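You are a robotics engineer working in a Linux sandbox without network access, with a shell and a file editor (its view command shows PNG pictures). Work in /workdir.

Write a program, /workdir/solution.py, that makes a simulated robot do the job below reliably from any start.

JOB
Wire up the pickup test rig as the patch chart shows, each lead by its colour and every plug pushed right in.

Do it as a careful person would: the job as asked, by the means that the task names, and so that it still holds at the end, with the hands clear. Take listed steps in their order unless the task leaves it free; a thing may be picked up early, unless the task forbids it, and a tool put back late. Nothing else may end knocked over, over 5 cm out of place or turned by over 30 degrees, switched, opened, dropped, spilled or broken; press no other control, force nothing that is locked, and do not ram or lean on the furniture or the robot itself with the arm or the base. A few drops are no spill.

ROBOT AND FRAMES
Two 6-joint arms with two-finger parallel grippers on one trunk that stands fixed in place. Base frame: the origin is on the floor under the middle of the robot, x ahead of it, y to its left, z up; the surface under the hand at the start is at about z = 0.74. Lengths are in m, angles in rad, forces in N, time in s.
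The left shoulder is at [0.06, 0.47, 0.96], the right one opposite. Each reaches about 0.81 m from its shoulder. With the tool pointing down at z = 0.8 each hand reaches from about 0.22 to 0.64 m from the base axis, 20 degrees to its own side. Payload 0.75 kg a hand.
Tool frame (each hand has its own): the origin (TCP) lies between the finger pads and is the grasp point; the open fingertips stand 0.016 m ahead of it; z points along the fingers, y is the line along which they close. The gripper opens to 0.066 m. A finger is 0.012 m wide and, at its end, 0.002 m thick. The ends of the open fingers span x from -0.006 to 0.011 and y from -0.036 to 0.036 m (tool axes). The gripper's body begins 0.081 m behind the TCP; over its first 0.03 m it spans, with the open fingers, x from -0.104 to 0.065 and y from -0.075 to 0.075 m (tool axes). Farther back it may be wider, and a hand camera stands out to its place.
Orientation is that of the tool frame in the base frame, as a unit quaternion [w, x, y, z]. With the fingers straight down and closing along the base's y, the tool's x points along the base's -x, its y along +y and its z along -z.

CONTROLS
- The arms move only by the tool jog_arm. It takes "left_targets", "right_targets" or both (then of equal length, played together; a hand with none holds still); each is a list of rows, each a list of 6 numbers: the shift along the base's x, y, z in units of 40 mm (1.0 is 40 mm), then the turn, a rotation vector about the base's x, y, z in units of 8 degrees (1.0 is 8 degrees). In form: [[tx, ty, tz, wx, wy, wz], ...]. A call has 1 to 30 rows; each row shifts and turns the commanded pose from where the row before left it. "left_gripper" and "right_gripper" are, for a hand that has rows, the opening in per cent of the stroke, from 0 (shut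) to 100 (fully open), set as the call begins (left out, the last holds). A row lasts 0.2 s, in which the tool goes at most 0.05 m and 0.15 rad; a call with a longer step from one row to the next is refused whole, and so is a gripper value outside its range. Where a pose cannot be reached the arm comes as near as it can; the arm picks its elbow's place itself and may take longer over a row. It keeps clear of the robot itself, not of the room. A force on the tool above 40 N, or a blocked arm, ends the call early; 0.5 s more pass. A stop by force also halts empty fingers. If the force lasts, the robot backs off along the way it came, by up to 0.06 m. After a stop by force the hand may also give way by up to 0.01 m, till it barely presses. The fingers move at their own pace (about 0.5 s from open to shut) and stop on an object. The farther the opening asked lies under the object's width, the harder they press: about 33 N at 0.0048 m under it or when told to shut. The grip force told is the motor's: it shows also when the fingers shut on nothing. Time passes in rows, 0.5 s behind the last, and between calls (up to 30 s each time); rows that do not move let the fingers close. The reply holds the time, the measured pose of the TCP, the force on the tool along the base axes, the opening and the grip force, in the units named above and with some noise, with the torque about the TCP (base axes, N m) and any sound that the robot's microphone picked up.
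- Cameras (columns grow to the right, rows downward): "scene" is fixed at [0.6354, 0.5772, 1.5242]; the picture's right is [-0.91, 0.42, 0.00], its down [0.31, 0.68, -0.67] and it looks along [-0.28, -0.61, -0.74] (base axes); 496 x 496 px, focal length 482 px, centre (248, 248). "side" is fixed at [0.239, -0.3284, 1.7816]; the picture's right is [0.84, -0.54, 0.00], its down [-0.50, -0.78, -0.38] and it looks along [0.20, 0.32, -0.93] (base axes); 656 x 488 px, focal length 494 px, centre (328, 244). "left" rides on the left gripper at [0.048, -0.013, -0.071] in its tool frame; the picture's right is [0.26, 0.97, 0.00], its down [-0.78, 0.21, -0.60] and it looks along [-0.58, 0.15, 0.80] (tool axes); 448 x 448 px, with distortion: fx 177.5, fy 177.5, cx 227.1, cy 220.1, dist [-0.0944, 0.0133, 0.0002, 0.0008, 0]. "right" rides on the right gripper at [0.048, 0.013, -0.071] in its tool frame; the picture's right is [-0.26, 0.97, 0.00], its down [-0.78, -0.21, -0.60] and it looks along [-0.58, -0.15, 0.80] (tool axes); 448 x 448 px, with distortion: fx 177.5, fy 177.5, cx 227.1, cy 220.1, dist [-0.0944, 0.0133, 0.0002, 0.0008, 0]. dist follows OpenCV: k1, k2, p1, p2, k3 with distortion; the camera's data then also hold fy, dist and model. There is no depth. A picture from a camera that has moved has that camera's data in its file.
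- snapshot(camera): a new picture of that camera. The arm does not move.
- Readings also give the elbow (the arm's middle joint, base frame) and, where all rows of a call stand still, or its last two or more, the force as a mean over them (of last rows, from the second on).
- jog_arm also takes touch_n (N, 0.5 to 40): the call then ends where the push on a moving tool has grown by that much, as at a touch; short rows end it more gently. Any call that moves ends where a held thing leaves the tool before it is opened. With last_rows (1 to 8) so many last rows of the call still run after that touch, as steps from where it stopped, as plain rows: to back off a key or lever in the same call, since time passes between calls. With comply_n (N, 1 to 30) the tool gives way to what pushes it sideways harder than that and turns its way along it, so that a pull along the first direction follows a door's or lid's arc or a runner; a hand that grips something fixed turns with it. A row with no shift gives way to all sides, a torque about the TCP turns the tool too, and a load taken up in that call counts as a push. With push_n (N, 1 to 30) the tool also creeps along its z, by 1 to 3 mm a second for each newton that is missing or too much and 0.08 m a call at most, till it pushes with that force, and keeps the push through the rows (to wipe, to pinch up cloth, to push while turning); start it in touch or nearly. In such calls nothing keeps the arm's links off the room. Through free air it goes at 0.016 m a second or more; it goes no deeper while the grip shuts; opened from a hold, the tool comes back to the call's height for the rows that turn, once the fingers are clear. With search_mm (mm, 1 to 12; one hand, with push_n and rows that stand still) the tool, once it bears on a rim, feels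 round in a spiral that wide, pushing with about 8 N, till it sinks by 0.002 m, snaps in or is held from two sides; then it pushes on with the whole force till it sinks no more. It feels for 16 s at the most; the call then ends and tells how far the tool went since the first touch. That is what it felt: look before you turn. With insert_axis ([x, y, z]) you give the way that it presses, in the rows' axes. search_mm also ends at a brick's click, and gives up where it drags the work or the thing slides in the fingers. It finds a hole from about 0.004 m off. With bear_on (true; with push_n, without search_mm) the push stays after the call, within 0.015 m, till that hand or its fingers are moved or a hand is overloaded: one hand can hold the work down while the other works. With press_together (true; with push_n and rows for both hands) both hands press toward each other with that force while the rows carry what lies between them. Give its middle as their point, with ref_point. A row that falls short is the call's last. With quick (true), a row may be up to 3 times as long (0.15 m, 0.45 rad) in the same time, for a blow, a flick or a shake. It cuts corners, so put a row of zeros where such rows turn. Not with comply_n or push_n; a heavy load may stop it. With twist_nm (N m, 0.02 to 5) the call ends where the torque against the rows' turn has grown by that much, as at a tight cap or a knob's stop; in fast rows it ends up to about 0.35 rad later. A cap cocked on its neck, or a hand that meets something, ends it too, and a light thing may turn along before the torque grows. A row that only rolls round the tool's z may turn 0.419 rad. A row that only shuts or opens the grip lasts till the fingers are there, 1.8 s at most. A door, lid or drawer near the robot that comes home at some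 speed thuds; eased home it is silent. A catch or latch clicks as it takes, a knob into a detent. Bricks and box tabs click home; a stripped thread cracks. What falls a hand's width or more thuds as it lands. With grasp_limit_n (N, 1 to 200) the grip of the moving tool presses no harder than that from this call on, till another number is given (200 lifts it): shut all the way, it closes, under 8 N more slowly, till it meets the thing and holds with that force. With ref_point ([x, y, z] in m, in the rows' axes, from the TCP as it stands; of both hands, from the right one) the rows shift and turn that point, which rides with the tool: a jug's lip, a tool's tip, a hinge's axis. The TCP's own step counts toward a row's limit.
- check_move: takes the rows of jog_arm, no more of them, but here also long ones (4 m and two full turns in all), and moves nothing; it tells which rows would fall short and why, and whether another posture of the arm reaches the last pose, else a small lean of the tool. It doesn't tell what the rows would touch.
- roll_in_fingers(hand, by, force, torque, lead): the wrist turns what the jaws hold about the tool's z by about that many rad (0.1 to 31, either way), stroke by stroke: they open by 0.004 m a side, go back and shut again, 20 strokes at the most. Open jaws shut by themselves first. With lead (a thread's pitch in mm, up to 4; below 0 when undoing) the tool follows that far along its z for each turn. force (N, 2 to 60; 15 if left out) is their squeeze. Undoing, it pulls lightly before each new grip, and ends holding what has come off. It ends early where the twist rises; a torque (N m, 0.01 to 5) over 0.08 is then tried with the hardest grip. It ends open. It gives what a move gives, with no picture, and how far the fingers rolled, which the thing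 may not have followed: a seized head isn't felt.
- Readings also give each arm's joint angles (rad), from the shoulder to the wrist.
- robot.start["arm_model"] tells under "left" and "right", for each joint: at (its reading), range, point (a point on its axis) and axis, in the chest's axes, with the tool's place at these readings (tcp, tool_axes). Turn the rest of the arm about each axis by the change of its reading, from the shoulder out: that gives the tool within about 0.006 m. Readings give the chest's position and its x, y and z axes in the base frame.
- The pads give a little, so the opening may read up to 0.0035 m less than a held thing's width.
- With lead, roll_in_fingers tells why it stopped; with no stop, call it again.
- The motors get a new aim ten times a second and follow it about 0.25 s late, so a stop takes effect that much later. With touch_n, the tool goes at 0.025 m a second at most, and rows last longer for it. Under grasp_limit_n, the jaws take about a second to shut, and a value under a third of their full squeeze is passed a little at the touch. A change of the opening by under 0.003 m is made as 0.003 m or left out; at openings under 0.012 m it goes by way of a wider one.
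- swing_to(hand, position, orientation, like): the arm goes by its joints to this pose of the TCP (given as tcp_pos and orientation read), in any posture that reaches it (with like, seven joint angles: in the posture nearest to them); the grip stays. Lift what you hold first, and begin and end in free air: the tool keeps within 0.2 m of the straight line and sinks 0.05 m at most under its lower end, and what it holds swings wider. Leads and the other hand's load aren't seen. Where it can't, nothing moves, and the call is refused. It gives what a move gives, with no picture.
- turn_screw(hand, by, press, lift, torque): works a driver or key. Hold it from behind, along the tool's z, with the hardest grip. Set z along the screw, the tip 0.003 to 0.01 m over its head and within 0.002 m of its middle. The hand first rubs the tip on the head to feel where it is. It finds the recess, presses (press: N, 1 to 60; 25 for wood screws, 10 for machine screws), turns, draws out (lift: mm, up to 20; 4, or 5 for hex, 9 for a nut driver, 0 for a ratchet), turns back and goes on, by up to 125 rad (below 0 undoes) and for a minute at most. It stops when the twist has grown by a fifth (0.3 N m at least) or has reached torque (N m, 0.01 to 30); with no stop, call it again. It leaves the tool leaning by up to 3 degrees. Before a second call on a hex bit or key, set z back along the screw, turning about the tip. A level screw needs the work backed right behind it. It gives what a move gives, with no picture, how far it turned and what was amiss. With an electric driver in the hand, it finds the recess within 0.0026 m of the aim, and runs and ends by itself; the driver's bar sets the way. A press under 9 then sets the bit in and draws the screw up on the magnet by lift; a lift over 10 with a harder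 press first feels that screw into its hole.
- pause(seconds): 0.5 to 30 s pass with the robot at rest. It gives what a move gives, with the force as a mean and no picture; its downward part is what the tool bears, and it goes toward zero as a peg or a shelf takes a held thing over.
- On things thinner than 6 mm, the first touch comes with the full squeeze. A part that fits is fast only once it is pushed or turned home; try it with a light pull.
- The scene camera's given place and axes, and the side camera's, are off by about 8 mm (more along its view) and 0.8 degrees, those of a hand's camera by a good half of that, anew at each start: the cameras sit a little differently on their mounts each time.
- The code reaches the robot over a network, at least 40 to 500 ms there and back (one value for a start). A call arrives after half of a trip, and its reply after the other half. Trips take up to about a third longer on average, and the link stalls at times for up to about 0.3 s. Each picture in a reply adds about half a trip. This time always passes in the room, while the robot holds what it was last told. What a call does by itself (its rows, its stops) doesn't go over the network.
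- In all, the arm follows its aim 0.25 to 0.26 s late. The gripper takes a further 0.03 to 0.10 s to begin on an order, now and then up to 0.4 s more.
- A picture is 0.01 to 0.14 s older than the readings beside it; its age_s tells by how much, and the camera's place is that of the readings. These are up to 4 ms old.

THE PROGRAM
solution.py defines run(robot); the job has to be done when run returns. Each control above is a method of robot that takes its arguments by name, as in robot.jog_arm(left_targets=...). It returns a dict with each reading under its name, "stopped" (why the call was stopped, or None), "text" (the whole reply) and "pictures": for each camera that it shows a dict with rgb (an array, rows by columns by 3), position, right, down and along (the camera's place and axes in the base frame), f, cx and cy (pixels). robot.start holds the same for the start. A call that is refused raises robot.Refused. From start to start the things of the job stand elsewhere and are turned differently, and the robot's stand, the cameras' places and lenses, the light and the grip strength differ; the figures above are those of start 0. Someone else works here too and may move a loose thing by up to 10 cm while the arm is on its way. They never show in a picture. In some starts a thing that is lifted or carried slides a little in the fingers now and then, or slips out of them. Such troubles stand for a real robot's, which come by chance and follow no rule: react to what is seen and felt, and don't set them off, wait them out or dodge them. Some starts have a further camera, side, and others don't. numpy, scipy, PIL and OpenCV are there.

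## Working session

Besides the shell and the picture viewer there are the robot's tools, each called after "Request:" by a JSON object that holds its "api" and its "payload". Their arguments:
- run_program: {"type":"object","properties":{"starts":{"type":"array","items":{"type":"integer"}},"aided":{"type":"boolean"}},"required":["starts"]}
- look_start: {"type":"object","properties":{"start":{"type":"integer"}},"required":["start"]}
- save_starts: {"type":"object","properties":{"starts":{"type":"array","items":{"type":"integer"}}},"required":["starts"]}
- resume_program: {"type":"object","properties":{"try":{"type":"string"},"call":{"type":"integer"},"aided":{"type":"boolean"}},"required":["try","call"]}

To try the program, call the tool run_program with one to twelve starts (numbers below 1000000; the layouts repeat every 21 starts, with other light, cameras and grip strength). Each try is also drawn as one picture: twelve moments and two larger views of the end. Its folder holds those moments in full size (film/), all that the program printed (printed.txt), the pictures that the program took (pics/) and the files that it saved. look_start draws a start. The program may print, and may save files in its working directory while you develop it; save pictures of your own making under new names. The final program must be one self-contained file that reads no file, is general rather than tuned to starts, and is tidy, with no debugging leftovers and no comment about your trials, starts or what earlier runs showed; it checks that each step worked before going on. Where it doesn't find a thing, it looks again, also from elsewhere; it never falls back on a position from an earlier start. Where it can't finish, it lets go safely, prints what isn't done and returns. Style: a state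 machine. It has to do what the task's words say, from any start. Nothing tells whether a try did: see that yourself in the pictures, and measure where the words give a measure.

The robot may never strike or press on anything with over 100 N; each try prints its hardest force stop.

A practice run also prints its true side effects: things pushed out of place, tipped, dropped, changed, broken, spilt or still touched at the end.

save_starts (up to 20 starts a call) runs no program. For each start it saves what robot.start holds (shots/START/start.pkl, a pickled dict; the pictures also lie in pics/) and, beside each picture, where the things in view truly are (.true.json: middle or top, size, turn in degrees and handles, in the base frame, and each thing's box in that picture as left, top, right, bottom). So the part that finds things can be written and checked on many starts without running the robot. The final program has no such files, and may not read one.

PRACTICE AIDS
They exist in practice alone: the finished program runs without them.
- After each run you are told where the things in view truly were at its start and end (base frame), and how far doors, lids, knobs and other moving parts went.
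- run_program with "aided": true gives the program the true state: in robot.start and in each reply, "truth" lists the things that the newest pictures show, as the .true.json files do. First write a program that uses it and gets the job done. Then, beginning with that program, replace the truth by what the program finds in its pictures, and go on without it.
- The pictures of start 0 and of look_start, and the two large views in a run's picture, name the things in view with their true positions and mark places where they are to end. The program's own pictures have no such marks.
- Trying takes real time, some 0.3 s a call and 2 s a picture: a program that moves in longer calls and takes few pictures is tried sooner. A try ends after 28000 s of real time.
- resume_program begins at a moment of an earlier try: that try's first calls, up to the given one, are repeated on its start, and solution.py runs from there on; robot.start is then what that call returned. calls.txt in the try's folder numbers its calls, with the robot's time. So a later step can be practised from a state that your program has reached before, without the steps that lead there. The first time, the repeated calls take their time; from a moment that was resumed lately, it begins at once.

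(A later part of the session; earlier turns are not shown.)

```bash
cd /workdir && cat src/a_base.py src/b_panel.py src/c_arm.py
```

```text
"""Wires up the pickup test rig as its patch chart shows."""
from collections import Counter
from functools import lru_cache
from itertools import permutations, product

import cv2
import numpy as np
from scipy.ndimage import map_coordinates
from scipy.optimize import least_squares
from scipy.spatial.transform import Rotation

# ---------------------------------------------------------------- geometry

UP = np.array([0.0, 0.0, 1.0])
rad = np.radians
norm = np.linalg.norm


def rot(vector):
    return cv2.Rodrigues(np.asarray(vector, float))[0]


def rotvec(matrix):
    return Rotation.from_matrix(matrix).as_rotvec()


def rot_y(angle):
    c, s = np.cos(angle), np.sin(angle)
    return np.array([[c, 0, s], [0, 1, 0], [-s, 0, c]])


def rot_z(angle):
    c, s = np.cos(angle), np.sin(angle)
    return np.array([[c, -s, 0], [s, c, 0], [0, 0, 1]])


def unit(vector):
    return vector / (norm(vector, axis=-1, keepdims=True) + 1e-12)


def wrap(angle):
    return (angle + np.pi) % (2 * np.pi) - np.pi


def heading(yaw):
    return np.array([np.cos(yaw), np.sin(yaw), 0.0])


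def leaning(yaw, tilt):
    """Tool axes with the fingers tilted from straight down toward yaw, the camera underneath."""
    return rot_z(yaw) @ rot_y(-tilt) @ np.diag([-1.0, 1.0, -1.0])


def plane_grid(x0, x1, y0, y1, z, step):
    """Points of a level plane, laid out as seen from above with x up and y to the left."""
    xs, ys = np.arange(x1, x0 - step / 2, -step), np.arange(y1, y0 - step / 2, -step)
    return np.stack(np.broadcast_arrays(xs[:, None], ys[None, :], z), -1)


class Camera:
    """A picture with its lens and its place."""

    lenses = {}

    def __init__(self, picture, place=None, axes=None):
        self.picture, self.rgb = picture, picture["rgb"]
        self.place = np.array(picture["position"], float) if place is None else place
        if axes is None:
            u, _, v = np.linalg.svd(np.array([picture["right"], picture["down"], picture["along"]], float).T)
            axes = u @ v
        self.axes = axes
        self.focal = np.array([picture["f"], picture.get("fy", picture["f"])])
        self.centre = np.array([picture["cx"], picture["cy"]]) - 0.5
        self.dist = np.array(picture.get("dist", np.zeros(5)), float)
        self.size = np.array(self.rgb.shape[1::-1])

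    def moved(self, change):
        return Camera(self.picture, self.place + change[:3], rot(change[3:]) @ self.axes)

    def in_frame(self, origin, axes):
        return Camera(self.picture, (self.place - origin) @ axes, axes.T @ self.axes)

    def distort(self, x, y):
        k1, k2, p1, p2, k3 = self.dist
        r = x * x + y * y
        gain = 1 + r * (k1 + r * (k2 + r * k3))
        return x * gain + 2 * p1 * x * y + p2 * (r + 2 * x * x), y * gain + p1 * (r + 2 * y * y) + 2 * p2 * x * y

    def project(self, points):
        local = (np.asarray(points) - self.place) @ self.axes
        depth = np.maximum(local[..., 2], 1e-4)
        x, y = self.distort(np.clip(local[..., 0] / depth, -4, 4), np.clip(local[..., 1] / depth, -4, 4))
        return np.stack([x, y], -1) * self.focal + self.centre

    def undistort(self, pixels):
        goal = (np.asarray(pixels, float) - self.centre) / self.focal
        x, y = goal[..., 0], goal[..., 1]
        for _ in range(20):
            a, b = self.distort(x, y)
            x, y = x + goal[..., 0] - a, y + goal[..., 1] - b
        return np.stack([x, y, np.ones_like(x)], -1)

    def all_rays(self):
        lens = (*self.focal, *self.centre, *self.dist, *self.size)
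        if lens not in self.lenses:
            self.lenses[lens] = unit(self.undistort(np.stack(np.meshgrid(*map(np.arange, self.size)), -1)))
        return self.lenses[lens] @ self.axes.T

    def on_level_rays(self, rays, z):
        return self.place + rays * ((z - self.place[2]) / np.minimum(rays[..., 2], -1e-3))[..., None]

    def on_level(self, pixels, z):
        return self.on_level_rays(unit(self.undistort(pixels)) @ self.axes.T, z)

    def sees(self, points, border=3):
        pixels = self.project(points)
        ahead = (np.asarray(points) - self.place) @ self.axes[:, 2] > 0.015
        return ahead & ((pixels > border) & (pixels < self.size - border - 1)).all(-1)

    def sample(self, points, image=None):
        pixels = self.project(points).astype(np.float32)
        return cv2.remap(self.rgb if image is None else image, pixels[..., 0], pixels[..., 1], cv2.INTER_LINEAR)


def robust_fit(residuals, start, prior, spread, scales):
    """Gauss-Newton with outlier weights; returns the parameters, their residuals and information."""
    x, stiffness = np.array(start, float), np.diag(1 / np.asarray(spread, float) ** 2)
    for scale in scales:
        r = residuals(x)
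        jacobian = np.stack([(residuals(x + e) - r) / 1e-5 for e in np.eye(len(x)) * 1e-5], -1)
        weights = 1 / (scale * (1 + (r / scale) ** 2)) ** 2
        information = jacobian.T @ (jacobian * weights[:, None]) + stiffness
        x -= np.linalg.solve(information, jacobian.T @ (weights * r) + stiffness @ (x - prior))
    return x, residuals(x), information


# ---------------------------------------------------------------- the rig
# Panel frame: origin in the middle of the rig's top, x to its back, y to its left.

SOCKETS = {
    "SWITCH 1": (-0.034, 0.164), "SWITCH 2": (-0.034, 0.126), "SWITCH 3": (-0.034, 0.088),
    "SWITCH OUT": (-0.034, 0.044), "VOLUME IN": (-0.034, -0.008), "VOLUME OUT": (-0.034, -0.052),
    "TONE IN": (-0.034, -0.108), "TONE OUT": (-0.034, -0.152),
    "NECK": (0.028, 0.140), "MIDDLE": (0.028, 0.050), "BRIDGE": (0.028, -0.040), "METER": (0.028, -0.140),
}
RING_RADIUS = 0.0091
FRAME_X = (-0.08985, -0.0163)
FRAME_Y = ((0.0221, 0.1838), (-0.0759, 0.0138), (-0.1838, -0.08415))
LABEL_WIDTHS = {"1": 0.007, "2": 0.007, "3": 0.007, "OUT": 0.030, "IN": 0.014,
                "NECK": 0.041, "MIDDLE": 0.049, "BRIDGE": 0.049, "METER": 0.049}
TITLES = (("SWITCH", 0.156, 0.046, 0.008), ("VOLUME", -0.014, 0.045, 0.008), ("TONE", -0.112, 0.044, 0.011))
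TRIMMERS = ((-0.076, -0.058), (-0.076, -0.159))
RIG_HALF = np.array([0.095, 0.198])
RIG_HEIGHT = 0.042


def draw_print(step):
    """The panel's white print, as plane_grid lays out 0.3 by 0.48 m about its middle."""
    fine = 0.0002
    image = np.zeros((1500, 2400), np.uint8)

    def pixel(x, y):
        return int(round((0.24 - y) / fine)), int(round((0.15 - x) / fine))

    labels = [(text, -0.0762, y, width, height) for text, y, width, height in TITLES]
    for name, (x, y) in SOCKETS.items():
        cv2.circle(image, pixel(x, y), int(RING_RADIUS / fine), 255, 5)
        text = name.split()[-1]
        labels.append((text, x - 0.0178, y, LABEL_WIDTHS[text], 0.0105))
    for y0, y1 in FRAME_Y:
        cv2.rectangle(image, pixel(FRAME_X[0], y0), pixel(FRAME_X[1], y1), 255, 4)
    for text, x, y, width, height in labels:
        glyphs = cv2.putText(np.zeros((60, 400), np.uint8), text, (5, 50), 0, 1.6, 255, 6)
        left, top, w, h = cv2.boundingRect(glyphs)
        glyphs = cv2.resize(glyphs[top:top + h, left:left + w], (int(width / fine), int(height / fine)))
        left, top = pixel(x + height / 2, y + width / 2)
        image[top:top + glyphs.shape[0], left:left + glyphs.shape[1]] |= glyphs
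    image = cv2.resize(image, None, fx=fine / step, fy=fine / step, interpolation=cv2.INTER_AREA)
    return cv2.GaussianBlur(image.astype(np.float32) / 255, (0, 0), 1.2)


def print_lines():
    """Points on the printed rings and frames, and the direction across the line at each."""
    angles = np.arange(-10, 11) * np.pi / 12
    spokes = np.c_[np.cos(angles), np.sin(angles), 0 * angles]
    lines = [(np.r_[centre, 0] + RING_RADIUS * spoke, spoke) for centre in SOCKETS.values() for spoke in spokes]
    for y0, y1 in FRAME_Y:
        lines += [((x, y, 0), (1, 0, 0)) for x in FRAME_X for y in np.arange(y0 + 0.006, y1 - 0.005, 0.005)]
        lines += [((x, y, 0), (0, 1, 0)) for y in (y0, y1) for x in np.linspace(-0.084, -0.022, 13)]
    return np.array(lines).transpose(1, 0, 2)


PRINT_FINE, PRINT_COARSE = draw_print(0.001), draw_print(0.002)
PRINT_MARGIN = cv2.dilate((PRINT_FINE > 0.1).astype(np.uint8), np.ones((4, 4), np.uint8))
LINE_POINTS, LINE_NORMALS = print_lines()


def whiteness(rgb):
    return np.log(rgb.astype(np.float32).min(-1) + 20)


def thin_white(rgb, width):
    image = cv2.morphologyEx(whiteness(rgb), cv2.MORPH_TOPHAT, np.ones((width, width), np.uint8))
    return cv2.GaussianBlur(np.minimum(image, 0.7), (0, 0), 1.0)


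def search_panel(camera, z):
    """The likeliest places and turns of the rig in a picture, best first."""
    grid = plane_grid(0.2, 0.85, -0.55, 0.4, z, 0.002)
    image = thin_white(camera.sample(grid), 7)
    rows, columns = PRINT_COARSE.shape
    window = np.zeros_like(PRINT_COARSE)
    window[53:123, 24:216] = 1
    guesses = []
    for angle in np.arange(-36, 36.1, 1.5):
        turn = cv2.getRotationMatrix2D((columns / 2, rows / 2), angle, 1)
        mask, template = (cv2.warpAffine(a, turn, (columns, rows)) for a in (window, PRINT_COARSE))
        template = (template - (template * mask).sum() / mask.sum()) * mask
        match = cv2.matchTemplate(image, template, cv2.TM_CCORR) / (template ** 2).sum()
        i, j = np.unravel_index(match.argmax(), match.shape)
        guesses.append((match[i, j], np.r_[grid[i + rows // 2, j + columns // 2], rad(angle)]))
    return [pose for _, pose in sorted(guesses, key=lambda guess: -guess[0])]


def match_labels(camera, reach):
    """Finds patches of the print within reach millimetres; returns panel points and their pixels."""
    grid = plane_grid(-0.1495, 0.1495, -0.2395, 0.2395, 0, 0.001)
    image = thin_white(camera.sample(grid), 11)
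    spots = [(x - 0.006, y) for x, y in SOCKETS.values()]
    spots += [(-0.076, y) for y in (0.16, 0.02, -0.02, -0.07, -0.11, -0.16)]
    points, pixels = [], []
    for x, y in spots:
        i, j = int((0.15 - x) * 1000), int((0.24 - y) * 1000)
        if not camera.sees(grid[i, j], 10):
            continue
        area = image[i - 20 - reach:i + 21 + reach, j - 24 - reach:j + 25 + reach]
        match = cv2.matchTemplate(area, PRINT_FINE[i - 20:i + 21, j - 24:j + 25], cv2.TM_CCOEFF_NORMED)
        a, b = np.unravel_index(match.argmax(), match.shape)
        if match[a, b] > 0.5 and min(a, b) > 0 and max(a, b) < 2 * reach:
            points.append(grid[i, j])
            pixels.append(camera.project(grid[i + a - reach, j + b - reach]))
    return np.array(points), np.array(pixels)


def match_lines(camera, reach):
    """Finds the printed lines within reach millimetres; returns panel points, pixels and normals."""
    image = cv2.GaussianBlur(whiteness(camera.rgb), (0, 0), 0.6)
    pixels = camera.project(LINE_POINTS)
    along = unit(camera.project(LINE_POINTS + np.cross(LINE_NORMALS, UP) * 1e-4) - pixels)
    across = along[:, ::-1] * [1, -1]
    per_mm = 10 * abs(((camera.project(LINE_POINTS + LINE_NORMALS * 1e-4) - pixels) * across).sum(1))
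    steps = np.linspace(-1, 1, 17) * np.maximum(reach * per_mm, 1.2)[:, None]
    flank = np.maximum(1.6, 1.1 * per_mm)[:, None]

    def profile(offsets):
        spots = pixels[:, None] + offsets[..., None] * across[:, None]
        return sum(map_coordinates(image, (spots + k * along[:, None]).T[::-1], order=1).T for k in (-1, 0, 1)) / 3

    middle, left, right = profile(steps), profile(steps - flank), profile(steps + flank)
    ridge = middle - (left + right) / 2
    rows, best = np.arange(len(ridge)), ridge.argmax(1).clip(1, 15)
    a, b, c = (ridge[rows, best + k] for k in (-1, 0, 1))
    good = camera.sees(LINE_POINTS, 6) & (per_mm > 0.35) & (b >= a) & (b >= c)
    good &= (middle - np.maximum(left, right))[rows, best] > 0.05
    offsets = steps[rows, best] + (steps[:, 1] - steps[:, 0]) * (a - c) / (2 * (a - 2 * b + c) - 1e-9)
    return LINE_POINTS[good], (pixels + offsets[:, None] * across)[good], across[good]


def track_panel(camera, reaches, spread):
    """Corrects a camera given in the panel frame; returns it with the fit's information, or None."""
    change, zero, spread = np.zeros(6), np.zeros(6), np.repeat(spread, 3)
    for reach in reaches:
        points, pixels = match_labels(camera.moved(change), reach)
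        if len(points) < 3:
            return None
        scales = np.maximum(reach * np.array([1.5, 1, 1, 0.5, 0.5, 0.25, 0.25, 0.15]), 1)
        change = robust_fit(lambda x: (camera.moved(x).project(points) - pixels).ravel(), change, zero, spread, scales)[0]
    for reach in (3, 2, 1.5):
        points, pixels, across = match_lines(camera.moved(change), reach)
        if len(points) < 50:
            return None
        change, errors, information = robust_fit(lambda x: ((camera.moved(x).project(points) - pixels) * across).sum(1),
                                                 change, zero, spread, [reach / 2, reach / 3, reach / 3])
    if (abs(errors) < 0.5).mean() < 0.85:
        return None
    return camera.moved(change), information


# ---------------------------------------------------------------- the arms

UPPER_ARM = np.array([0.0596, 0.0, 0.3])
FOREARM, HAND = 0.3, 0.1997
ROW_SHIFT, ROW_TURN = 0.04, rad(8)
JOINT_STIFFNESS = np.array([43.0, 265.0, 227.0, 30.0, 65.0, 10.0])
STROKE = 0.066


class Setback(Exception):
    """A step did not go as planned."""


def finger_sections():
    """Along a finger: z in the tool frame, half its breadth and its thickness."""
    z = np.array([0.015, 0.007, -0.002, -0.013, -0.025, -0.038, -0.052, -0.066])
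    return z, np.interp(-z, [-0.016, 0.038, 0.052], [0.006, 0.027, 0.02]), np.minimum(0.002 + 0.44 * (0.015 - z), 0.026)


@lru_cache(None)
def hand_spheres(width, side):
    """Rows of x, y, z and radius in the tool frame, with a margin that grows from the fingertips back."""
    rows = [(k * (half - thick / 2), sign * (width + thick) / 2, z, thick / 2 + 0.07 * (0.015 - z))
            for z, half, thick in zip(*finger_sections()) for k in (-1, 0, 1) for sign in (-1, 1)]
    rows += [(0, y, -0.083, 0.027) for y in np.linspace(-0.06, 0.06, 7)]
    rows += [(x, y, z, 0.023) for x, z in ((-0.098, -0.111), (-0.078, -0.122)) for y in (-0.012, 0.012)]
    rows += [(-0.05, 0, -0.12, 0.022), (-0.012, 0, -0.11, 0.034), (0, 0, -0.15, 0.042), (0, 0, -0.2, 0.04)]
    rows += [(0.054, 0.013 * side, -0.079, 0.015), (0.034, 0.013 * side, -0.083, 0.01)]
    return np.array(rows)


class Arm:
    """One arm: its calibrated kinematics, and moves that allow for the joints' friction.

    Joint vectors and poses are the true ones, that is the readings with the offsets added.
    """

    def __init__(self, link, name):
        self.link, self.name = link, name
        model = link.reading["arm_model"][name]
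        self.side = np.sign(model["axis"][0][2])
        self.shoulder = np.array(model["point"][1]) + np.round(link.reading["chest position"], 2)
        self.limits = np.delete(model["range"], 2, 0).T
        self.offsets, self.mount_error = np.zeros(6), np.zeros(6)
        self.lag, self.aim, self.sent = np.zeros(6), None, None
< truncated lines 334-344 >
...])
        wrist = elbow + fore[:, 2] * FOREARM
        rolled = fore @ rot_z(self.side * q[3])
        axes = rolled @ rot_y(q[4]) @ rot_z(self.side * q[5])
        points = np.array([self.shoulder, self.shoulder, elbow, wrist, wrist, wrist])
        spins = np.array([self.side * UP, waist[:, 1], waist[:, 1],
                          self.side * fore[:, 2], rolled[:, 1], self.side * axes[:, 2]])
        return points, spins, wrist + axes[:, 2] * HAND, axes

    def forward(self, q):
        return self.chain(q)[2:]

    def jacobian(self, q):
        points, spins, place, _ = self.chain(q)
        return np.c_[np.cross(spins, place - points), spins].T

    def inverse(self, place, axes, near=None):
        """The joints for a tool pose, or None; with near, on the wrist's branch nearest to it."""
        reach = place - axes[:, 2] * HAND - self.shoulder
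        upper, crook = norm(UPPER_ARM), np.arctan2(UPPER_ARM[0], UPPER_ARM[2])
        cosine = (reach @ reach - upper ** 2 - FOREARM ** 2) / (2 * upper * FOREARM)
        if abs(cosine) > 1:
            return None
        waist, bend = np.arctan2(reach[1], reach[0]), np.arccos(cosine)
        lift = np.arctan2(norm(reach[:2]), reach[2]) - np.arctan2(FOREARM * np.sin(bend), upper + FOREARM * cosine)
        m = (rot_z(waist) @ rot_y(lift + bend)).T @ axes
        q = np.array([self.side * waist, lift - crook, bend + crook, self.side * np.arctan2(m[1, 2], m[0, 2]),
                      np.arccos(np.clip(m[2, 2], -1, 1)), self.side * np.arctan2(m[2, 1], -m[2, 0])])
        if near is None:
            return q
        flipped = np.r_[q[:3], q[3] + np.pi, -q[4], q[5] + np.pi]
        return min((near + wrap(each - near) for each in (q, flipped)), key=lambda each: norm(each - near))

    def slack(self, q):
        """How far the joints are from their stops, the stretched arm and the straight wrist."""
        if q is None:
            return -1.0
        return min((q - self.limits[0]).min(), (self.limits[1] - q).min(), q[2] - 0.4, abs(q[4]) - 0.1)

    def reading(self, what):
        return self.link.reading[f"{self.name}_{what}"]

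    def read_pose(self):
        quaternion = np.roll(self.reading("orientation"), -1)
        return np.array(self.reading("tcp_pos")), Rotation.from_quat(quaternion).as_matrix()

    def read_joints(self, pose=None):
        """The joint readings, sharpened by the steadier reading of the tool's pose."""
        q = raw = np.delete(self.reading("joint angles"), 2)
        place, axes = pose or self.read_pose()
        weights = np.repeat([5.0, 0.3], 3)
        for _ in range(2):
            at, turned = self.forward(q)
            jacobian = self.jacobian(q) * weights[:, None]
            error = np.r_[place - at, rotvec(axes @ turned.T)] * weights
            q = q + np.linalg.solve(jacobian.T @ jacobian + np.eye(6), jacobian.T @ error + raw - q)
        return q

    @property
    def joints(self):
        return self.read_joints() + self.offsets

    @property
    def pose(self):
        return self.forward(self.joints)

    def camera_pose(self, q, mount_error=None):
        error = self.mount_error if mount_error is None else mount_error
        place, axes = self.forward(q)
        return place + axes @ (self.mount[0] + error[:3]), axes @ rot(error[3:]) @ self.mount[1]

    def look(self):
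        """A picture from the hand, with the camera's calibrated place; its joints are the read ones."""
        picture = self.link.call("snapshot", camera=self.name)["pictures"][self.name]
        given = Camera(picture)
        axes = given.axes @ self.mount[1].T
        q = self.read_joints((given.place - axes @ self.mount[0], axes))
        camera = Camera(picture, *self.camera_pose(q + self.offsets))
        camera.arm, camera.joints = self, q
        camera.fingers = self.finger_outlines(*self.forward(q + self.offsets))
        return camera

    def finger_outlines(self, place, axes):
        width = self.reading("gripper_width")
        corners = np.array([(k * half, width / 2 + out * thick, z) for z, half, thick in zip(*finger_sections())
                            for k in (-1, 0, 1) for out in (0, 1)])
        return [place + (corners * [1, sign, 1]) @ axes.T for sign in (-1, 1)]

    def load(self, q):
        """The torque of the arm's own weight on the shoulder and the elbow."""
        points, spins, place, _ = self.chain(q)
        masses = ((0.8, (points[1] + points[2]) / 2), (0.9, (points[2] + points[3]) / 2), (0.7, (points[3] + place) / 2))
        return [sum(9.81 * m * np.cross(UP, at - points[j]) @ spins[j] for m, at in masses[j - 1:]) for j in (1, 2)]

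    def friction(self, q):
        """How far each joint's command runs ahead of it in a slow move."""
        shoulder, elbow = np.abs(self.load(q))
        return np.array([2.4, 9.5 + 1.1 * shoulder, 2.8 + elbow, 2.0, 5.5, 2.0]) / 1000

    def command(self, q, lag):
        shoulder, elbow = self.load(q)
        sag = np.array([0, 0.002 * (shoulder - 6), 0.011 * (elbow - 1.3), 0, -0.012, 0])
        return self.forward(q - self.offsets + lag - sag)

    def send(self, poses, still=0, opening=None, **options):
        """Commands these poses, one a row; tells whether a touch ended the move."""
        rows = []
        for place, axes in poses:
            shift, turn = place - self.sent[0], rotvec(axes @ self.sent[1].T)
            parts = int(max(norm(shift) / 0.048, norm(turn) / 0.145)) + 1
            rows += [list(np.r_[shift / ROW_SHIFT, turn / ROW_TURN] / parts)] * parts
            self.sent = place, axes
        rows += [[0.0] * 6] * still
        if opening is not None:
            options[f"{self.name}_gripper"] = opening
        for first in range(0, len(rows), 30):
            reply = self.link.call("jog_arm", **{f"{self.name}_targets": rows[first:first + 30]}, **options)
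            if reply["stopped"] or "out of reach" in reply["text"]:
                self.lag = np.zeros(6)
                if "touch_n" in options and "as much as was asked" in str(reply["stopped"]):
                    return True
                raise Setback(reply["stopped"] or "a pose was out of reach")
        return False

    def follow(self, path, again=False, **options):
        """Runs through joint vectors. With again it goes on from the last command, so that a move repeats exactly."""
        if not again:
            self.aim = self.joints
            self.sent = self.command(self.aim, self.lag)
        poses = []
        for goal in path:
            self.lag = np.where(abs(goal - self.aim) > 2e-4, np.sign(goal - self.aim) * self.friction(goal), self.lag)
            self.aim = goal
            poses.append(self.command(goal, self.lag))
        return self.send(poses, **options)

    def press(self, goal, point, force):
        """Commands the joints of goal, and beyond them as far as it takes to bear down at point with this force."""
        points, spins = self.chain(goal)[:2]
        extra = np.cross(spins, point - points) @ (-force * UP) / JOINT_STIFFNESS
        place, axes = self.command(goal, self.lag + extra)
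        half = (place + self.sent[0]) / 2, rot(rotvec(axes @ self.sent[1].T) / 2) @ self.sent[1]
        self.aim = goal
        self.send([half, (place, axes)], still=2)

    def grip(self, opening):
        self.follow([], still=4, opening=opening)
        return self.reading("gripper_width")

    def placed(self, q, place):
        """Joints that put the tool at place with the wrist bent as in q, or None."""
        q = q.copy()
        for _ in range(12):
            error = place - self.forward(q)[0]
            if norm(error) < 2e-4:
                return q
            step = np.linalg.lstsq(self.jacobian(q)[:3, :3], error, rcond=None)[0]
            q[:3] += step / max(1, norm(step) / 0.3)
        return None

    def spaced(self, start, goal, step):
        """Evenly spaced joint vectors from start to goal, the start left out."""
        probes = [self.forward(q) for q in np.linspace(start, goal, 5)]
        longest = max(max(norm(b[0] - a[0]) / step, norm(rotvec(b[1] @ a[1].T)) / 0.13) for a, b in zip(probes, probes[1:]))
        count = int(max(4 * longest, abs(goal - start).max() / 0.15)) + 1
        return list(np.linspace(start, goal, count + 1)[1:])

    def blend(self, start, goal, step):
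        """Like spaced, but with the tool on a straight line as far as the arm reaches it."""
        path, ends = self.spaced(start, goal, step), (self.forward(start)[0], self.forward(goal)[0])
        line = [self.placed(q, place) for q, place in zip(path, np.linspace(*ends, len(path) + 1)[1:])]
        return line if all(self.slack(q) > -0.05 for q in line) else path

    def line(self, start, place, axes=None, step=0.02):
        """Joint vectors that carry the tool along a line, turning evenly, or None where that is out of reach."""
        p0, r0 = self.forward(start)
        turn = np.zeros(3) if axes is None else rotvec(axes @ r0.T)
        count = int(max(norm(place - p0) / step, norm(turn) / 0.12)) + 1
        path = [start]
        for share in np.arange(1, count + 1) / count:
            q = self.inverse(p0 + share * (place - p0), rot(share * turn) @ r0, path[-1])
            if self.slack(q) < -0.05:
                return None
            path.append(q)
        return path[1:]

    def move(self, place, axes=None, step=0.02, **options):
        path = self.line(self.joints, place, axes, step)
        if path is None:
            raise Setback("a straight move was out of reach")
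        return self.follow(path, **options)

    def locate(self, point):
        place, axes = self.pose
        return place + axes @ point

    def spheres(self, q, width, cargo=()):
        """Centres and radii of spheres that cover the hand, the forearm and the cargo, given in the tool frame."""
        points, _, place, axes = self.chain(q)
        hand = np.vstack([hand_spheres(round(width, 3), self.side), *cargo])
        forearm = np.linspace(points[3], points[2], 6)[1:]
        return np.r_[place + hand[:, :3] @ axes.T, forearm], np.r_[hand[:, 3], [0.04] * 5]


class Approach:
    """A straight way in for a point of the tool, starting back behind its goal.

    The hand swivels a little about that point on the way, so that no joint sticks. The way then repeats
    closely, and each pass aims off by what the one before it missed.
    """

    def __init__(self, arm, axes, point, back):
        self.arm, self.axes, self.point, self.back = arm, axes, point, back
        self.bias, self.miss, self.passes = np.zeros(3), np.zeros(3), 0
        inverse = np.linalg.pinv(arm.jacobian(arm.joints))
        swivels = [twist * UP + 0.045 * heading(k * np.pi / 6) for twist in (-0.09, -0.05, 0.05, 0.09) for k in range(12)]
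        rates = abs(np.array([np.r_[back - np.cross(swivel, axes @ point), swivel] for swivel in swivels]) @ inverse.T)
        self.swivel = swivels[np.argmax(np.minimum(rates.min(1), 0.025) - 0.02 * rates.max(1))]

    def glide(self, goal, shares):
        """Passes through these shares of the way, 1 being its start and 0 the goal; returns how far off it ends."""
        arm, path = self.arm, [self.arm.joints]
        for share in shares:
            axes = rot(share * self.swivel) @ self.axes
            path.append(arm.inverse(goal + self.bias + share * self.back - axes @ self.point, axes, path[-1]))
            if path[-1] is None:
                raise Setback("an approach was out of reach")
        arm.follow(path[1:], again=self.passes > 0, still=1)
        return goal + shares[-1] * self.back - arm.locate(self.point)

    def line_up(self, goal, share, good):
        """Repeats the way as far as share, till good accepts the miss."""
        for _ in range(5):
            self.bias += np.clip(self.miss * (0.9 if self.passes == 1 else 0.7), -0.005, 0.005)
            self.miss = self.glide(goal, [1, *np.linspace(1, share, 5)])
            self.passes += 1
            if good(self.miss):
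                break
        return self.miss


class Link:
    """The robot, with its newest readings."""

    def __init__(self, robot):
        self.robot, self.reading = robot, dict(robot.start)
        self.snaps = 0

    def call(self, control, **arguments):
        reply = getattr(self.robot, control)(**arguments)
        self.reading.update({key: value for key, value in reply.items() if key != "pictures"})
        self.snaps += "snap" in str(reply.get("heard"))
        return reply


class Calibration:
    """Joint offsets, camera mounts and the rig's pose, fitted to the hands' views of the panel."""

    SPREAD = np.r_[0.03, 0.015, 0.015, 0.06, 0.04, 0.06, [0.005] * 3, [0.008] * 3]
    MODEL_NOISE = np.diag(np.repeat([0.0003, 0.0012], 3) ** 2)

    def __init__(self, arms, table):
        self.arms, self.views = arms, []
        self.rig = np.array([0.5, -0.07, table + RIG_HEIGHT, 0.0])
        self.panel_z = self.rig[2]

    def on_panel(self, camera, rig=None):
        rig = self.rig if rig is None else rig
        return camera.in_frame(rig[:3], rot_z(rig[3]))

    def to_base(self, point):
        return self.rig[:3] + rot_z(self.rig[3]) @ point

    def count(self, arm):
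        return sum(view[0] is arm for view in self.views)

    def add(self, arm, camera):
        """Takes a picture into the fit; tells whether it showed the panel."""
        known = self.count(arm)
        guesses = [self.rig] if known else search_panel(camera, self.rig[2])[:12:3]
        for rig in guesses:
            reaches = (28, 12, 5) if known < 3 else (12, 5)
            found = track_panel(self.on_panel(camera, rig), reaches, (0.01, 0.06))
            if found:
                if not self.views:
                    self.rig = rig
                seen, information = found
                weight = np.linalg.cholesky(np.linalg.inv(np.linalg.inv(information) + self.MODEL_NOISE)).T
                self.views.append((arm, camera.joints, seen.place, seen.axes, weight))
                self.fit()
                return True
        return False

    def fit(self):
        def residuals(x):
            turn, errors = rot_z(x[3]), [x[4:] / np.tile(self.SPREAD, len(self.arms)), [(x[2] - self.panel_z) / 0.004]]
            for arm, q, place, axes, weight in self.views:
                own = x[4:].reshape(-1, 12)[self.arms.index(arm)]
                at, turned = arm.camera_pose(q + own[:6], own[6:])
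                errors.append(weight @ np.r_[(at - x[:3]) @ turn - place, rotvec(turn.T @ turned @ axes.T)])
            return np.concatenate(errors)

        start = np.concatenate([self.rig] + [np.r_[arm.offsets, arm.mount_error] for arm in self.arms])
        result = least_squares(residuals, start, loss="soft_l1", f_scale=3, x_scale=0.01, ftol=1e-4)
        self.rig = result.x[:4]
        for arm, own in zip(self.arms, result.x[4:].reshape(-1, 12)):
            arm.offsets, arm.mount_error = own[:6], own[6:]
        return result
```

```bash
cd /workdir && sed -n 38,60p src/c_arm.py; cat src/d_room.py src/e_leads.py
```

```text
    def __init__(self, link, name):
        self.link, self.name = link, name
        model = link.reading["arm_model"][name]
        self.side = np.sign(model["axis"][0][2])
        self.shoulder = np.array(model["point"][1]) + np.round(link.reading["chest position"], 2)
        self.limits = np.delete(model["range"], 2, 0).T
        self.offsets, self.mount_error = np.zeros(6), np.zeros(6)
        self.lag, self.aim, self.sent = np.zeros(6), None, None
        self.pin_error = np.zeros(3)
        place, axes = self.read_pose()
        camera = Camera(link.reading["pictures"][name]).in_frame(place, axes)
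        self.mount = camera.place, camera.axes

    def chain(self, q):
        """A point on each joint's axis, the axes, and the tool's pose."""
        waist = rot_z(self.side * q[0])
        upper = waist @ rot_y(q[1])
        elbow = self.shoulder + upper @ UPPER_ARM
        fore = upper @ rot_y(q[2])
        wrist = elbow + fore[:, 2] * FOREARM
        rolled = fore @ rot_z(self.side * q[3])
        axes = rolled @ rot_y(q[4]) @ rot_z(self.side * q[5])
        points = np.array([self.shoulder, self.shoulder, elbow, wrist, wrist, wrist])
# ---------------------------------------------------------------- the room

class Boxes:
    """Named boxes, each given by its middle, its axes and its half sizes."""

    def __init__(self):
        self.boxes = {}

    def put(self, name, middle, axes, half):
        self.boxes[name] = np.asarray(middle, float), axes, np.asarray(half, float)

    def distance(self, points, without=()):
        """How far each point is from the nearest box; below zero inside one."""
        boxes = [box for name, box in self.boxes.items() if name not in without]
        if not boxes:
            return np.ones(len(points))
        middles, axes, halves = (np.array(column) for column in zip(*boxes))
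        beyond = abs((points - middles[:, None]) @ axes) - halves[:, None]
        return (norm(np.maximum(beyond, 0), axis=-1) + np.minimum(beyond.max(-1), 0)).min(0)

    def corners(self, name):
        middle, axes, half = self.boxes[name]
        return middle + (np.array(list(product((-1, 1), repeat=3))) * half) @ axes.T


class Room:
    """What the hands have to keep clear of: hard things, and the space where plugged-in cords stand."""

    def __init__(self, table):
        self.hard, self.soft = Boxes(), Boxes()
        self.hard.put("stand", (-0.2, 0, 0.79), np.eye(3), (0.375, 0.7, 0.05))
        self.update(np.array([0.5, -0.07, table + RIG_HEIGHT, 0.0]), ())

    def update(self, rig, filled):
        """Places the rig and the plugs that stand in it."""
        self.origin, self.axes, self.yaw, self.table = rig[:3], rot_z(rig[3]), rig[3], rig[2] - RIG_HEIGHT
        self.hard.put("table", (0.6, 0, self.table - 0.1), np.eye(3), (1, 1, 0.1))
        self.hard.put("rig", self.to_base((0, 0, -RIG_HEIGHT / 2)), self.axes, (*RIG_HALF, RIG_HEIGHT / 2))
        self.hard.put("pickups", self.to_base((0.07, 0, 0.009)), self.axes, (0.022, 0.185, 0.009))
        for number, place in enumerate(TRIMMERS):
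            self.hard.put(f"trimmer {number}", self.to_base((*place, 0.003)), self.axes, (0.005, 0.005, 0.003))
        for name in SOCKETS:
            self.hard.boxes.pop(name, None)
            self.soft.boxes.pop(name, None)
            if name in filled:
                self.hard.put(name, self.socket(name) + 0.02 * UP, self.axes, (0.006, 0.006, 0.02))
                self.soft.put(name, self.socket(name) + 0.06 * UP, self.axes, (0.03, 0.03, 0.06))

    def to_base(self, point):
        return self.origin + np.asarray(point) @ self.axes.T

    def to_panel(self, point):
        return (point - self.origin) @ self.axes

    def socket(self, name):
        return self.to_base((*SOCKETS[name], 0))

    def level(self, point):
        """The height of the surface under a point."""
        return self.table + RIG_HEIGHT * (abs(self.to_panel(point)[..., :2]) < RIG_HALF).all(-1)

    def clearance(self, arm, q, width, without=(), cargo=()):
        centres, radii = arm.spheres(q, width, cargo)
        return (self.hard.distance(centres, without) - radii).min()

    def intrusion(self, arm, q, width, without=()):
        """How deep the hand is among the cords, summed over its spheres."""
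        centres, radii = arm.spheres(q, width)
        return np.maximum(radii - self.soft.distance(centres, without), 0).sum()

    def in_sight(self, eye, target):
        return self.hard.distance(np.linspace(eye, target, 30)[:-2], SOCKETS).min() > 0

    def route(self, arm, start, goal, width, step, cargo=(), allowed=None):
        """The best of some paths that rise, cross over and come down again, or None."""
        p0, p1 = arm.forward(start)[0], arm.forward(goal)[0]
        least = min(self.clearance(arm, q, width, (), cargo) for q in (start, goal))
        routes = []
        for rise in (None, 0.0, 0.025, 0.05, 0.09, 0.14, 0.2):
            stops = [start, goal]
            if rise is not None:
                height = max(p0[2], p1[2]) + rise
                stops[1:1] = [arm.placed(q, np.r_[p[:2], height]) for q, p in ((start, p0), (goal, p1))]
            if any(arm.slack(q) < -0.05 for q in stops[1:-1]):
                continue
            path = [q for a, b in zip(stops, stops[1:]) if abs(a - b).max() > 1e-3 for q in arm.blend(a, b, step)] or [goal]
            if allowed and not all(allowed(q) for q in path):
                continue
            if min(self.clearance(arm, q, width, (), cargo) for q in path) >= min(least - 0.002, 0.012):
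                intrusion = sum(self.intrusion(arm, q, width) for q in path)
                routes.append((len(path) + 40 * intrusion, path))
                if intrusion == 0:
                    break
        return min(routes, key=lambda route: route[0])[1] if routes else None

    def viewpoint(self, arm, target, distances, slant_cost=None, broad=None):
        """Joints from which the hand's camera has a free view of target, or None.

        slant_cost rates the direction from target to the camera; the picture's width is laid along broad.
        """
        here, poses = arm.joints, []
        slants = [UP] + [unit(UP + lean * heading(k * np.pi / 4)) for lean in (0.3, 0.6, 1.0) for k in range(8)]
        for distance, slant in product(distances, slants):
            eye = target + distance * slant
            cost = 8 * distance + (slant_cost(slant) if slant_cost else 2 * (1 - slant[2]))
            if not self.in_sight(eye, target):
                continue
            for k in range(12):
                across = unit(np.cross(slant, heading(k * np.pi / 6)))
                axes = np.c_[np.cross(across, -slant), across, -slant] @ rot_y(0.2)
                q = arm.inverse(eye - axes @ arm.mount[0], axes)
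                if arm.slack(q) > 0.15:
                    poses.append((cost + 0.25 * norm(q - here) + (0 if broad is None else 2 - 2 * abs(across @ broad)), q))
        best_cost, best = np.inf, None
        for cost, q in sorted(poses, key=lambda pose: pose[0]):
            if cost > best_cost:
                break
            if self.clearance(arm, q, STROKE) > 0.02 and norm(arm.forward(q)[0] - target) > 0.05:
                cost += 10 * self.intrusion(arm, q, STROKE)
                if cost < best_cost:
                    best_cost, best = cost, q
        return best
# ---------------------------------------------------------------- the leads
# Along a plug, from the middle of its barrel toward the pin.

PIN_TIP, PLUG_TAIL, PLUG_RADIUS, PIN_LENGTH = 0.026, -0.022, 0.006, 0.014
PLUG_PARTS = ((-0.012, 0.012, PLUG_RADIUS), (-0.017, -0.012, 0.0036), (-0.023, -0.017, 0.003))
PIN = (0.012, PIN_TIP - 0.002, 0.0016)
HUES = {"red": (2, 0.3), "yellow": (49, 0.26), "green": (132, 0.23), "blue": (-136, 0.26), "purple": (-84, 0.16)}


def outline_mask(camera, points, grow=0):
    mask = np.zeros(camera.rgb.shape[:2], np.uint8)
    points = points[(points - camera.place) @ camera.axes[:, 2] > 0.01]
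    if len(points) > 2:
        hull = cv2.convexHull(camera.project(points).clip(-2000, 2000).round().astype(np.int32))
        cv2.fillConvexPoly(mask, hull, 1)
    return cv2.dilate(mask, np.ones((2 * grow + 1,) * 2, np.uint8)) > 0


def box_mask(eye, rays, middle, axes, half):
    """Which of the rays from eye meet a box."""
    near, far = 0, np.inf
    for axis, size in zip(axes.T, half):
        pace = 1 / (rays @ axis + 1e-12)
        centre, reach = (middle - eye) @ axis * pace, size * abs(pace)
        near, far = np.maximum(near, centre - reach), np.minimum(far, centre + reach)
    return near < far


class View:
    """A hand's picture, balanced on the grey table, with a map of each lead's colour."""

    def __init__(self, camera, room):
        self.camera, self.maps = camera, {}
        self.height = camera.place[2] - room.table
        rays = camera.all_rays()
        ground = camera.on_level_rays(rays, room.table)
        x, y, _ = room.to_panel(camera.on_level_rays(rays, room.origin[2])).astype(np.float32).transpose(2, 0, 1)
        self.printed = cv2.remap(PRINT_MARGIN, 239.5 - 1000 * y, 149.5 - 1000 * x, cv2.INTER_NEAREST) > 0
        self.fingers = outline_mask(camera, camera.fingers[0], 1) | outline_mask(camera, camera.fingers[1], 1)
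        self.hidden = np.zeros_like(self.fingers)
        for name, (middle, axes, half) in room.hard.boxes.items():
            if name in ("pickups", "chart", "stand") or name.startswith("trimmer"):
                self.hidden |= box_mask(camera.place, rays, middle, axes, half + 0.003)
        self.panel = box_mask(camera.place, rays, *room.hard.boxes["rig"])
        self.on_table = (rays[..., 2] < -0.2) & (abs(ground[..., :2] - (0.55, -0.05)) < (0.33, 0.6)).all(-1)
        rgb = cv2.GaussianBlur(camera.rgb.astype(np.float32), (0, 0), 0.7)
        grey = self.on_table & ~(self.hidden | self.panel | self.fingers)
        grey = rgb[grey if grey.sum() > 500 else ~self.fingers]
        self.grey = float(np.median(grey))
        self.rgb = rgb / np.median((grey + 1) / (grey + 1).mean(1, keepdims=True), 0)
        share = self.rgb / (self.rgb.sum(-1, keepdims=True) + 0.15 * self.grey)
        chroma = share @ np.array([1, -0.5 + 0.866j, -0.5 - 0.866j])
        self.hue, self.saturation = np.angle(chroma), abs(chroma)

    def lightness(self):
        """The logarithm of how much lighter each pixel is than the table round it."""
        light = np.log((self.rgb.mean(-1) + 1) / (self.grey + 1)).astype(np.float32)
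        table = (light > np.where(self.fingers, -0.35, -0.6)) & (self.saturation < 0.05) & ~self.panel & ~self.hidden
        size = int(np.clip(0.022 * self.camera.focal[0] / self.height, 15, 45))
        for _ in range(3):
            sums = cv2.blur(cv2.blur(np.dstack([light * table, table]), (size, size)), (size, size))
            above = light - sums[..., 0] / (sums[..., 1] + 0.02)
            table &= above < 0.13
        return above

    def colour_map(self, colour):
        """From 0 to 1, how much each pixel looks like this lead."""
        if colour not in self.maps:
            if colour == "white":
                score = (self.lightness() - 0.06) / 0.28 * np.clip((0.09 - self.saturation) / 0.04, 0, 1) * ~self.printed
            else:
                hue, saturation = HUES[colour]
                off = np.degrees(abs(wrap(self.hue - rad(hue))))
                score = (self.saturation / saturation - 0.15) / 0.7 * np.clip((17 - off) / 7, 0, 1)
            self.maps[colour] = (np.clip(score, 0, 1) * ~self.hidden).astype(np.float32)
        return self.maps[colour]

    def evidence(self, colour):
        """The colour's map, and as a second channel the weight of each pixel: none where something else covers it."""
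        if (colour, "weighted") not in self.maps:
            others = sum(self.colour_map(other) for other in HUES if other != colour)
            weight = np.clip(1 - 2 * others, 0, 1) * ~(self.hidden | self.printed & (colour == "white"))
            self.maps[colour, "weighted"] = np.dstack([self.colour_map(colour), weight]).astype(np.float32)
        return self.maps[colour, "weighted"]

    def clutter(self, points):
        """How much of the leads' colours there is at these points, from 0 to 1."""
        return float(sum(self.camera.sample(points[None], self.colour_map(colour)) for colour in (*HUES, "white")).mean())

    def blobs(self, colour, room):
        """Where this colour is as thick as a barrel, as points at the height of a lying plug; thickest first."""
        mask = cv2.morphologyEx((self.colour_map(colour) > 0.45).astype(np.uint8), cv2.MORPH_CLOSE, np.ones((3, 3), np.uint8))
        radius = cv2.GaussianBlur(cv2.distanceTransform(mask, cv2.DIST_L2, 5), (0, 0), 1)
        peaks = np.argwhere((radius == cv2.dilate(radius, np.ones((7, 7), np.uint8))) & (radius > 1.5) & (self.on_table | self.panel))
        found = []
        for i, j in peaks:
            point = self.camera.on_level([j, i], room.table + PLUG_RADIUS + RIG_HEIGHT * self.panel[i, j])
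            depth = (point - self.camera.place) @ self.camera.axes[:, 2]
            found.append((radius[i, j] * depth / self.camera.focal[0], point))
        points = []
        for thickness, point in sorted(found, key=lambda blob: -blob[0]):
            if 0.0032 < thickness < 0.02 and all(norm(point - other) > 0.015 for other in points):
                points.append(point)
        return points

    def likeness(self, colour, middles, directions, step):
        """For each of many poses of a plug, how well its outline correlates with the colour's map."""
        sight = middles - self.camera.place
        blur = (0.7 * norm(sight, axis=1) / self.camera.focal[0] + 0.2 * step)[:, None, None]
        sight = unit(sight)
        side = unit(np.cross(sight, directions))
        cosine = (sight * directions).sum(1)[:, None, None]
        sine = np.sqrt(np.maximum(1 - cosine ** 2, 1e-4))
        u = np.arange(-0.011, 0.01101, step)[None, :, None]
        v = np.linspace(-0.0225 * sine - 0.004 * abs(cosine), 0.02 * sine + 0.01 * abs(cosine), int(0.046 / step), axis=2)[..., 0]
        outside = np.min([np.maximum(abs(u) - r, abs(v - (a + b) / 2 * sine) - (b - a) / 2 * sine
                                     - abs(cosine) * np.sqrt(np.maximum(r * r - u * u, 0)))
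                          for a, b, r in PLUG_PARTS + (PIN,) * (colour == "white")], 0)
        model = np.clip(0.5 - outside / (3 * blur), 0, 1).reshape(len(middles), -1)
        depth = np.clip(v / sine, PLUG_TAIL, 0.012) * cosine
        points = middles[:, None, None] + sum(length[..., None] * way[:, None, None] for length, way in
                                              ((u, side), (v, np.cross(side, sight)), (depth, sight)))
        seen, weight = self.camera.sample(points.reshape(len(middles), -1, 3), self.evidence(colour)).transpose(2, 0, 1)
        total = weight.sum(1, keepdims=True) + 1e-6
        seen, model = (a - (a * weight).sum(1, keepdims=True) / total for a in (seen, model))
        spread = ((seen * seen + 0.01) * weight).sum(1) * (model * model * weight).sum(1)
        return (seen * model * weight).sum(1) / np.sqrt(spread + 1e-9) * np.minimum(weight.mean(1) / 0.4, 1)

    def edges(self, colour, plug):
        """Rays to the two straight edges of a plug's barrel, and on which side of it each one is."""
        camera, sight = self.camera, plug.middle - self.camera.place
        side, pixel = unit(np.cross(plug.direction, sight)), norm(sight) / camera.focal[0]
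        signs, along = (a.ravel() for a in np.meshgrid((-1, 1), np.linspace(-0.0095, 0.0095, 14)))
        if colour == "white":
            signal = self.rgb.mean(-1)
        else:
            signal = self.rgb @ np.cos(rad(HUES[colour][0] - np.array([0, 120, 240])))
        steps = np.linspace(-3, 3, 25) * pixel
        radii = np.full(len(signs), PLUG_RADIUS)
        for _ in range(3):
            points = plug.at(along[:, None, None]) + (signs[:, None] * (radii[:, None] + steps))[..., None] * side
            profile = map_coordinates(signal, camera.project(points).T[::-1], order=1).T
            fall = np.maximum(-np.gradient(profile, axis=1), 0)
            weights = fall ** 3 * np.exp(-(steps / (2.5 * pixel)) ** 2) + 1e-9
            radii = radii + (weights * steps).sum(1) / weights.sum(1)
        strength = fall.max(1)
        good = (strength > 0.35 * np.median(strength)) & (abs(radii - PLUG_RADIUS) < 0.0008 + pixel)
        return unit(plug.at(along[:, None]) + (signs * radii)[:, None] * side - camera.place)[good], signs[good]


class Plug:
    """The middle of a plug's barrel, the way that its pin points, and how well the pictures bear that out.

    Its axes point toward the pin, across it as the fingers are to close (level, unless given) and away from the hand.
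    """

    def __init__(self, middle, direction, score=0.0, across=None):
        self.middle, self.direction, self.score = middle, direction, score
        away = unit(np.cross(direction, np.cross(direction, UP) + 1e-9 if across is None else across))
        self.axes = np.c_[direction, np.cross(away, direction), away]

    def rolled(self, angle):
        return Plug(self.middle, self.direction, self.score, self.axes @ (0, np.cos(angle), np.sin(angle)))

    def in_frame(self, origin, axes):
        return Plug((self.middle - origin) @ axes, self.direction @ axes, self.score, self.axes[:, 1] @ axes)

    def out_of_frame(self, origin, axes):
        return self.in_frame(-origin @ axes, axes.T)

    @property
    def yaw(self):
        return np.arctan2(self.direction[1], self.direction[0])

    @property
    def dip(self):
        return -np.arcsin(self.direction[2])

    def at(self, along):
        return self.middle + along * self.direction

    def refined(self, views, colour, spread, rounds=6):
        """The best-fitting pose nearby; spread holds the shifts along the plug's axes, its swing and its dip."""
        random, axes = np.random.default_rng(0), self.axes
        mean, root = np.zeros(5), np.diag(spread)
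        for _ in range(rounds):
            trials = mean + random.standard_normal((80, 5)) @ root
            trials[0] = mean
            middles = self.middle + trials[:, :3] @ axes.T
            directions = unit(self.direction + trials[:, 3:] @ axes[:, 1:].T)
            scores = np.mean([view.likeness(colour, middles, directions, 0.0012) for view in views], 0)
            best = trials[np.argsort(-scores)[:12]]
            root = np.linalg.qr(np.r_[(best - best.mean(0)) / 3, 0.35 * root], "r")
            mean = best.mean(0)
        return Plug(self.middle + axes @ mean[:3], unit(self.direction + axes[:, 1:] @ mean[3:]), scores.max(), axes[:, 1])

    def sharpened(self, views, colour):
        """The same plug with its axis fitted to the edges of its barrel."""
        edges = [(view.camera.place, *view.edges(colour, self)) for view in views]

        def changed(x):
            across = self.axes[:, 1:]
            return Plug(self.middle + across @ x[:2], unit(self.direction + across @ x[2:4]), self.score, self.axes[:, 1])

        def residuals(x):
            plug = changed(x)
            return np.concatenate([unit(np.cross(plug.direction, rays)) @ (eye - plug.middle) - signs * (PLUG_RADIUS + swell)
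                                   for (eye, rays, signs), swell in zip(edges, x[4:])])

        zero = np.zeros(4 + len(views))
        spread = [0.001, 0.001, 0.08, 0.08] + [0.0005] * len(views)
        return changed(robust_fit(residuals, zero, zero, spread, (5e-4, 3e-4, 2e-4, 2e-4))[0])


def best_pose(views, colour, middles, directions):
    middles, directions = (np.array(column) for column in zip(*product(middles, directions)))
    scores = np.mean([view.likeness(colour, middles, directions, 0.0022) for view in views], 0)
    return Plug(middles[scores.argmax()], directions[scores.argmax()], scores.max())


def either_way(plug, *fit):
    """Refines a plug as it is and turned end for end, and returns the better."""
    best = max(plug.refined(*fit), Plug(plug.at(-0.003), -plug.direction).refined(*fit), key=lambda each: each.score)
    return Plug(best.middle, best.direction, best.score)


def lying_plug(view, colour, point):
    """The plug that best fits a blob of one view, taken to lie flat."""
    middles = point + 0.005 * np.array([(0, 0, 0), (1, 0, 0), (-1, 0, 0), (0, 1, 0), (0, -1, 0)])
    plug = best_pose([view], colour, middles, [heading(k * np.pi / 12) for k in range(24)])
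    return either_way(plug, [view], colour, (0.003, 0.002, 0, 0.12, 0), 4)


def spatial_plug(views, colour, point, table):
    """The plug that best fits a blob of the last view in all the views, however it lies or hangs."""
    eye = views[-1].camera.place
    heights = np.arange(table + 0.003, min(table + 0.13, eye[2] - 0.06), 0.003)
    line = eye + (point - eye) * ((heights - eye[2]) / (point[2] - eye[2]))[:, None]
    thick = np.min([view.camera.sample(line[None], cv2.blur(view.colour_map(colour), (7, 7)))[0] for view in views], 0)
    directions = [np.cos(dip) * heading(yaw) - np.sin(dip) * UP for dip in rad([-20, 0, 20, 40, 60, 80])
                  for yaw in np.linspace(0, 2 * np.pi, int(20 * np.cos(dip)) + 2)[1:]]
    plug = best_pose(views, colour, line[np.argsort(-thick)[:8]], directions)
    return either_way(plug, views, colour, (0.003, 0.002, 0.003, 0.15, 0.2), 7)
```

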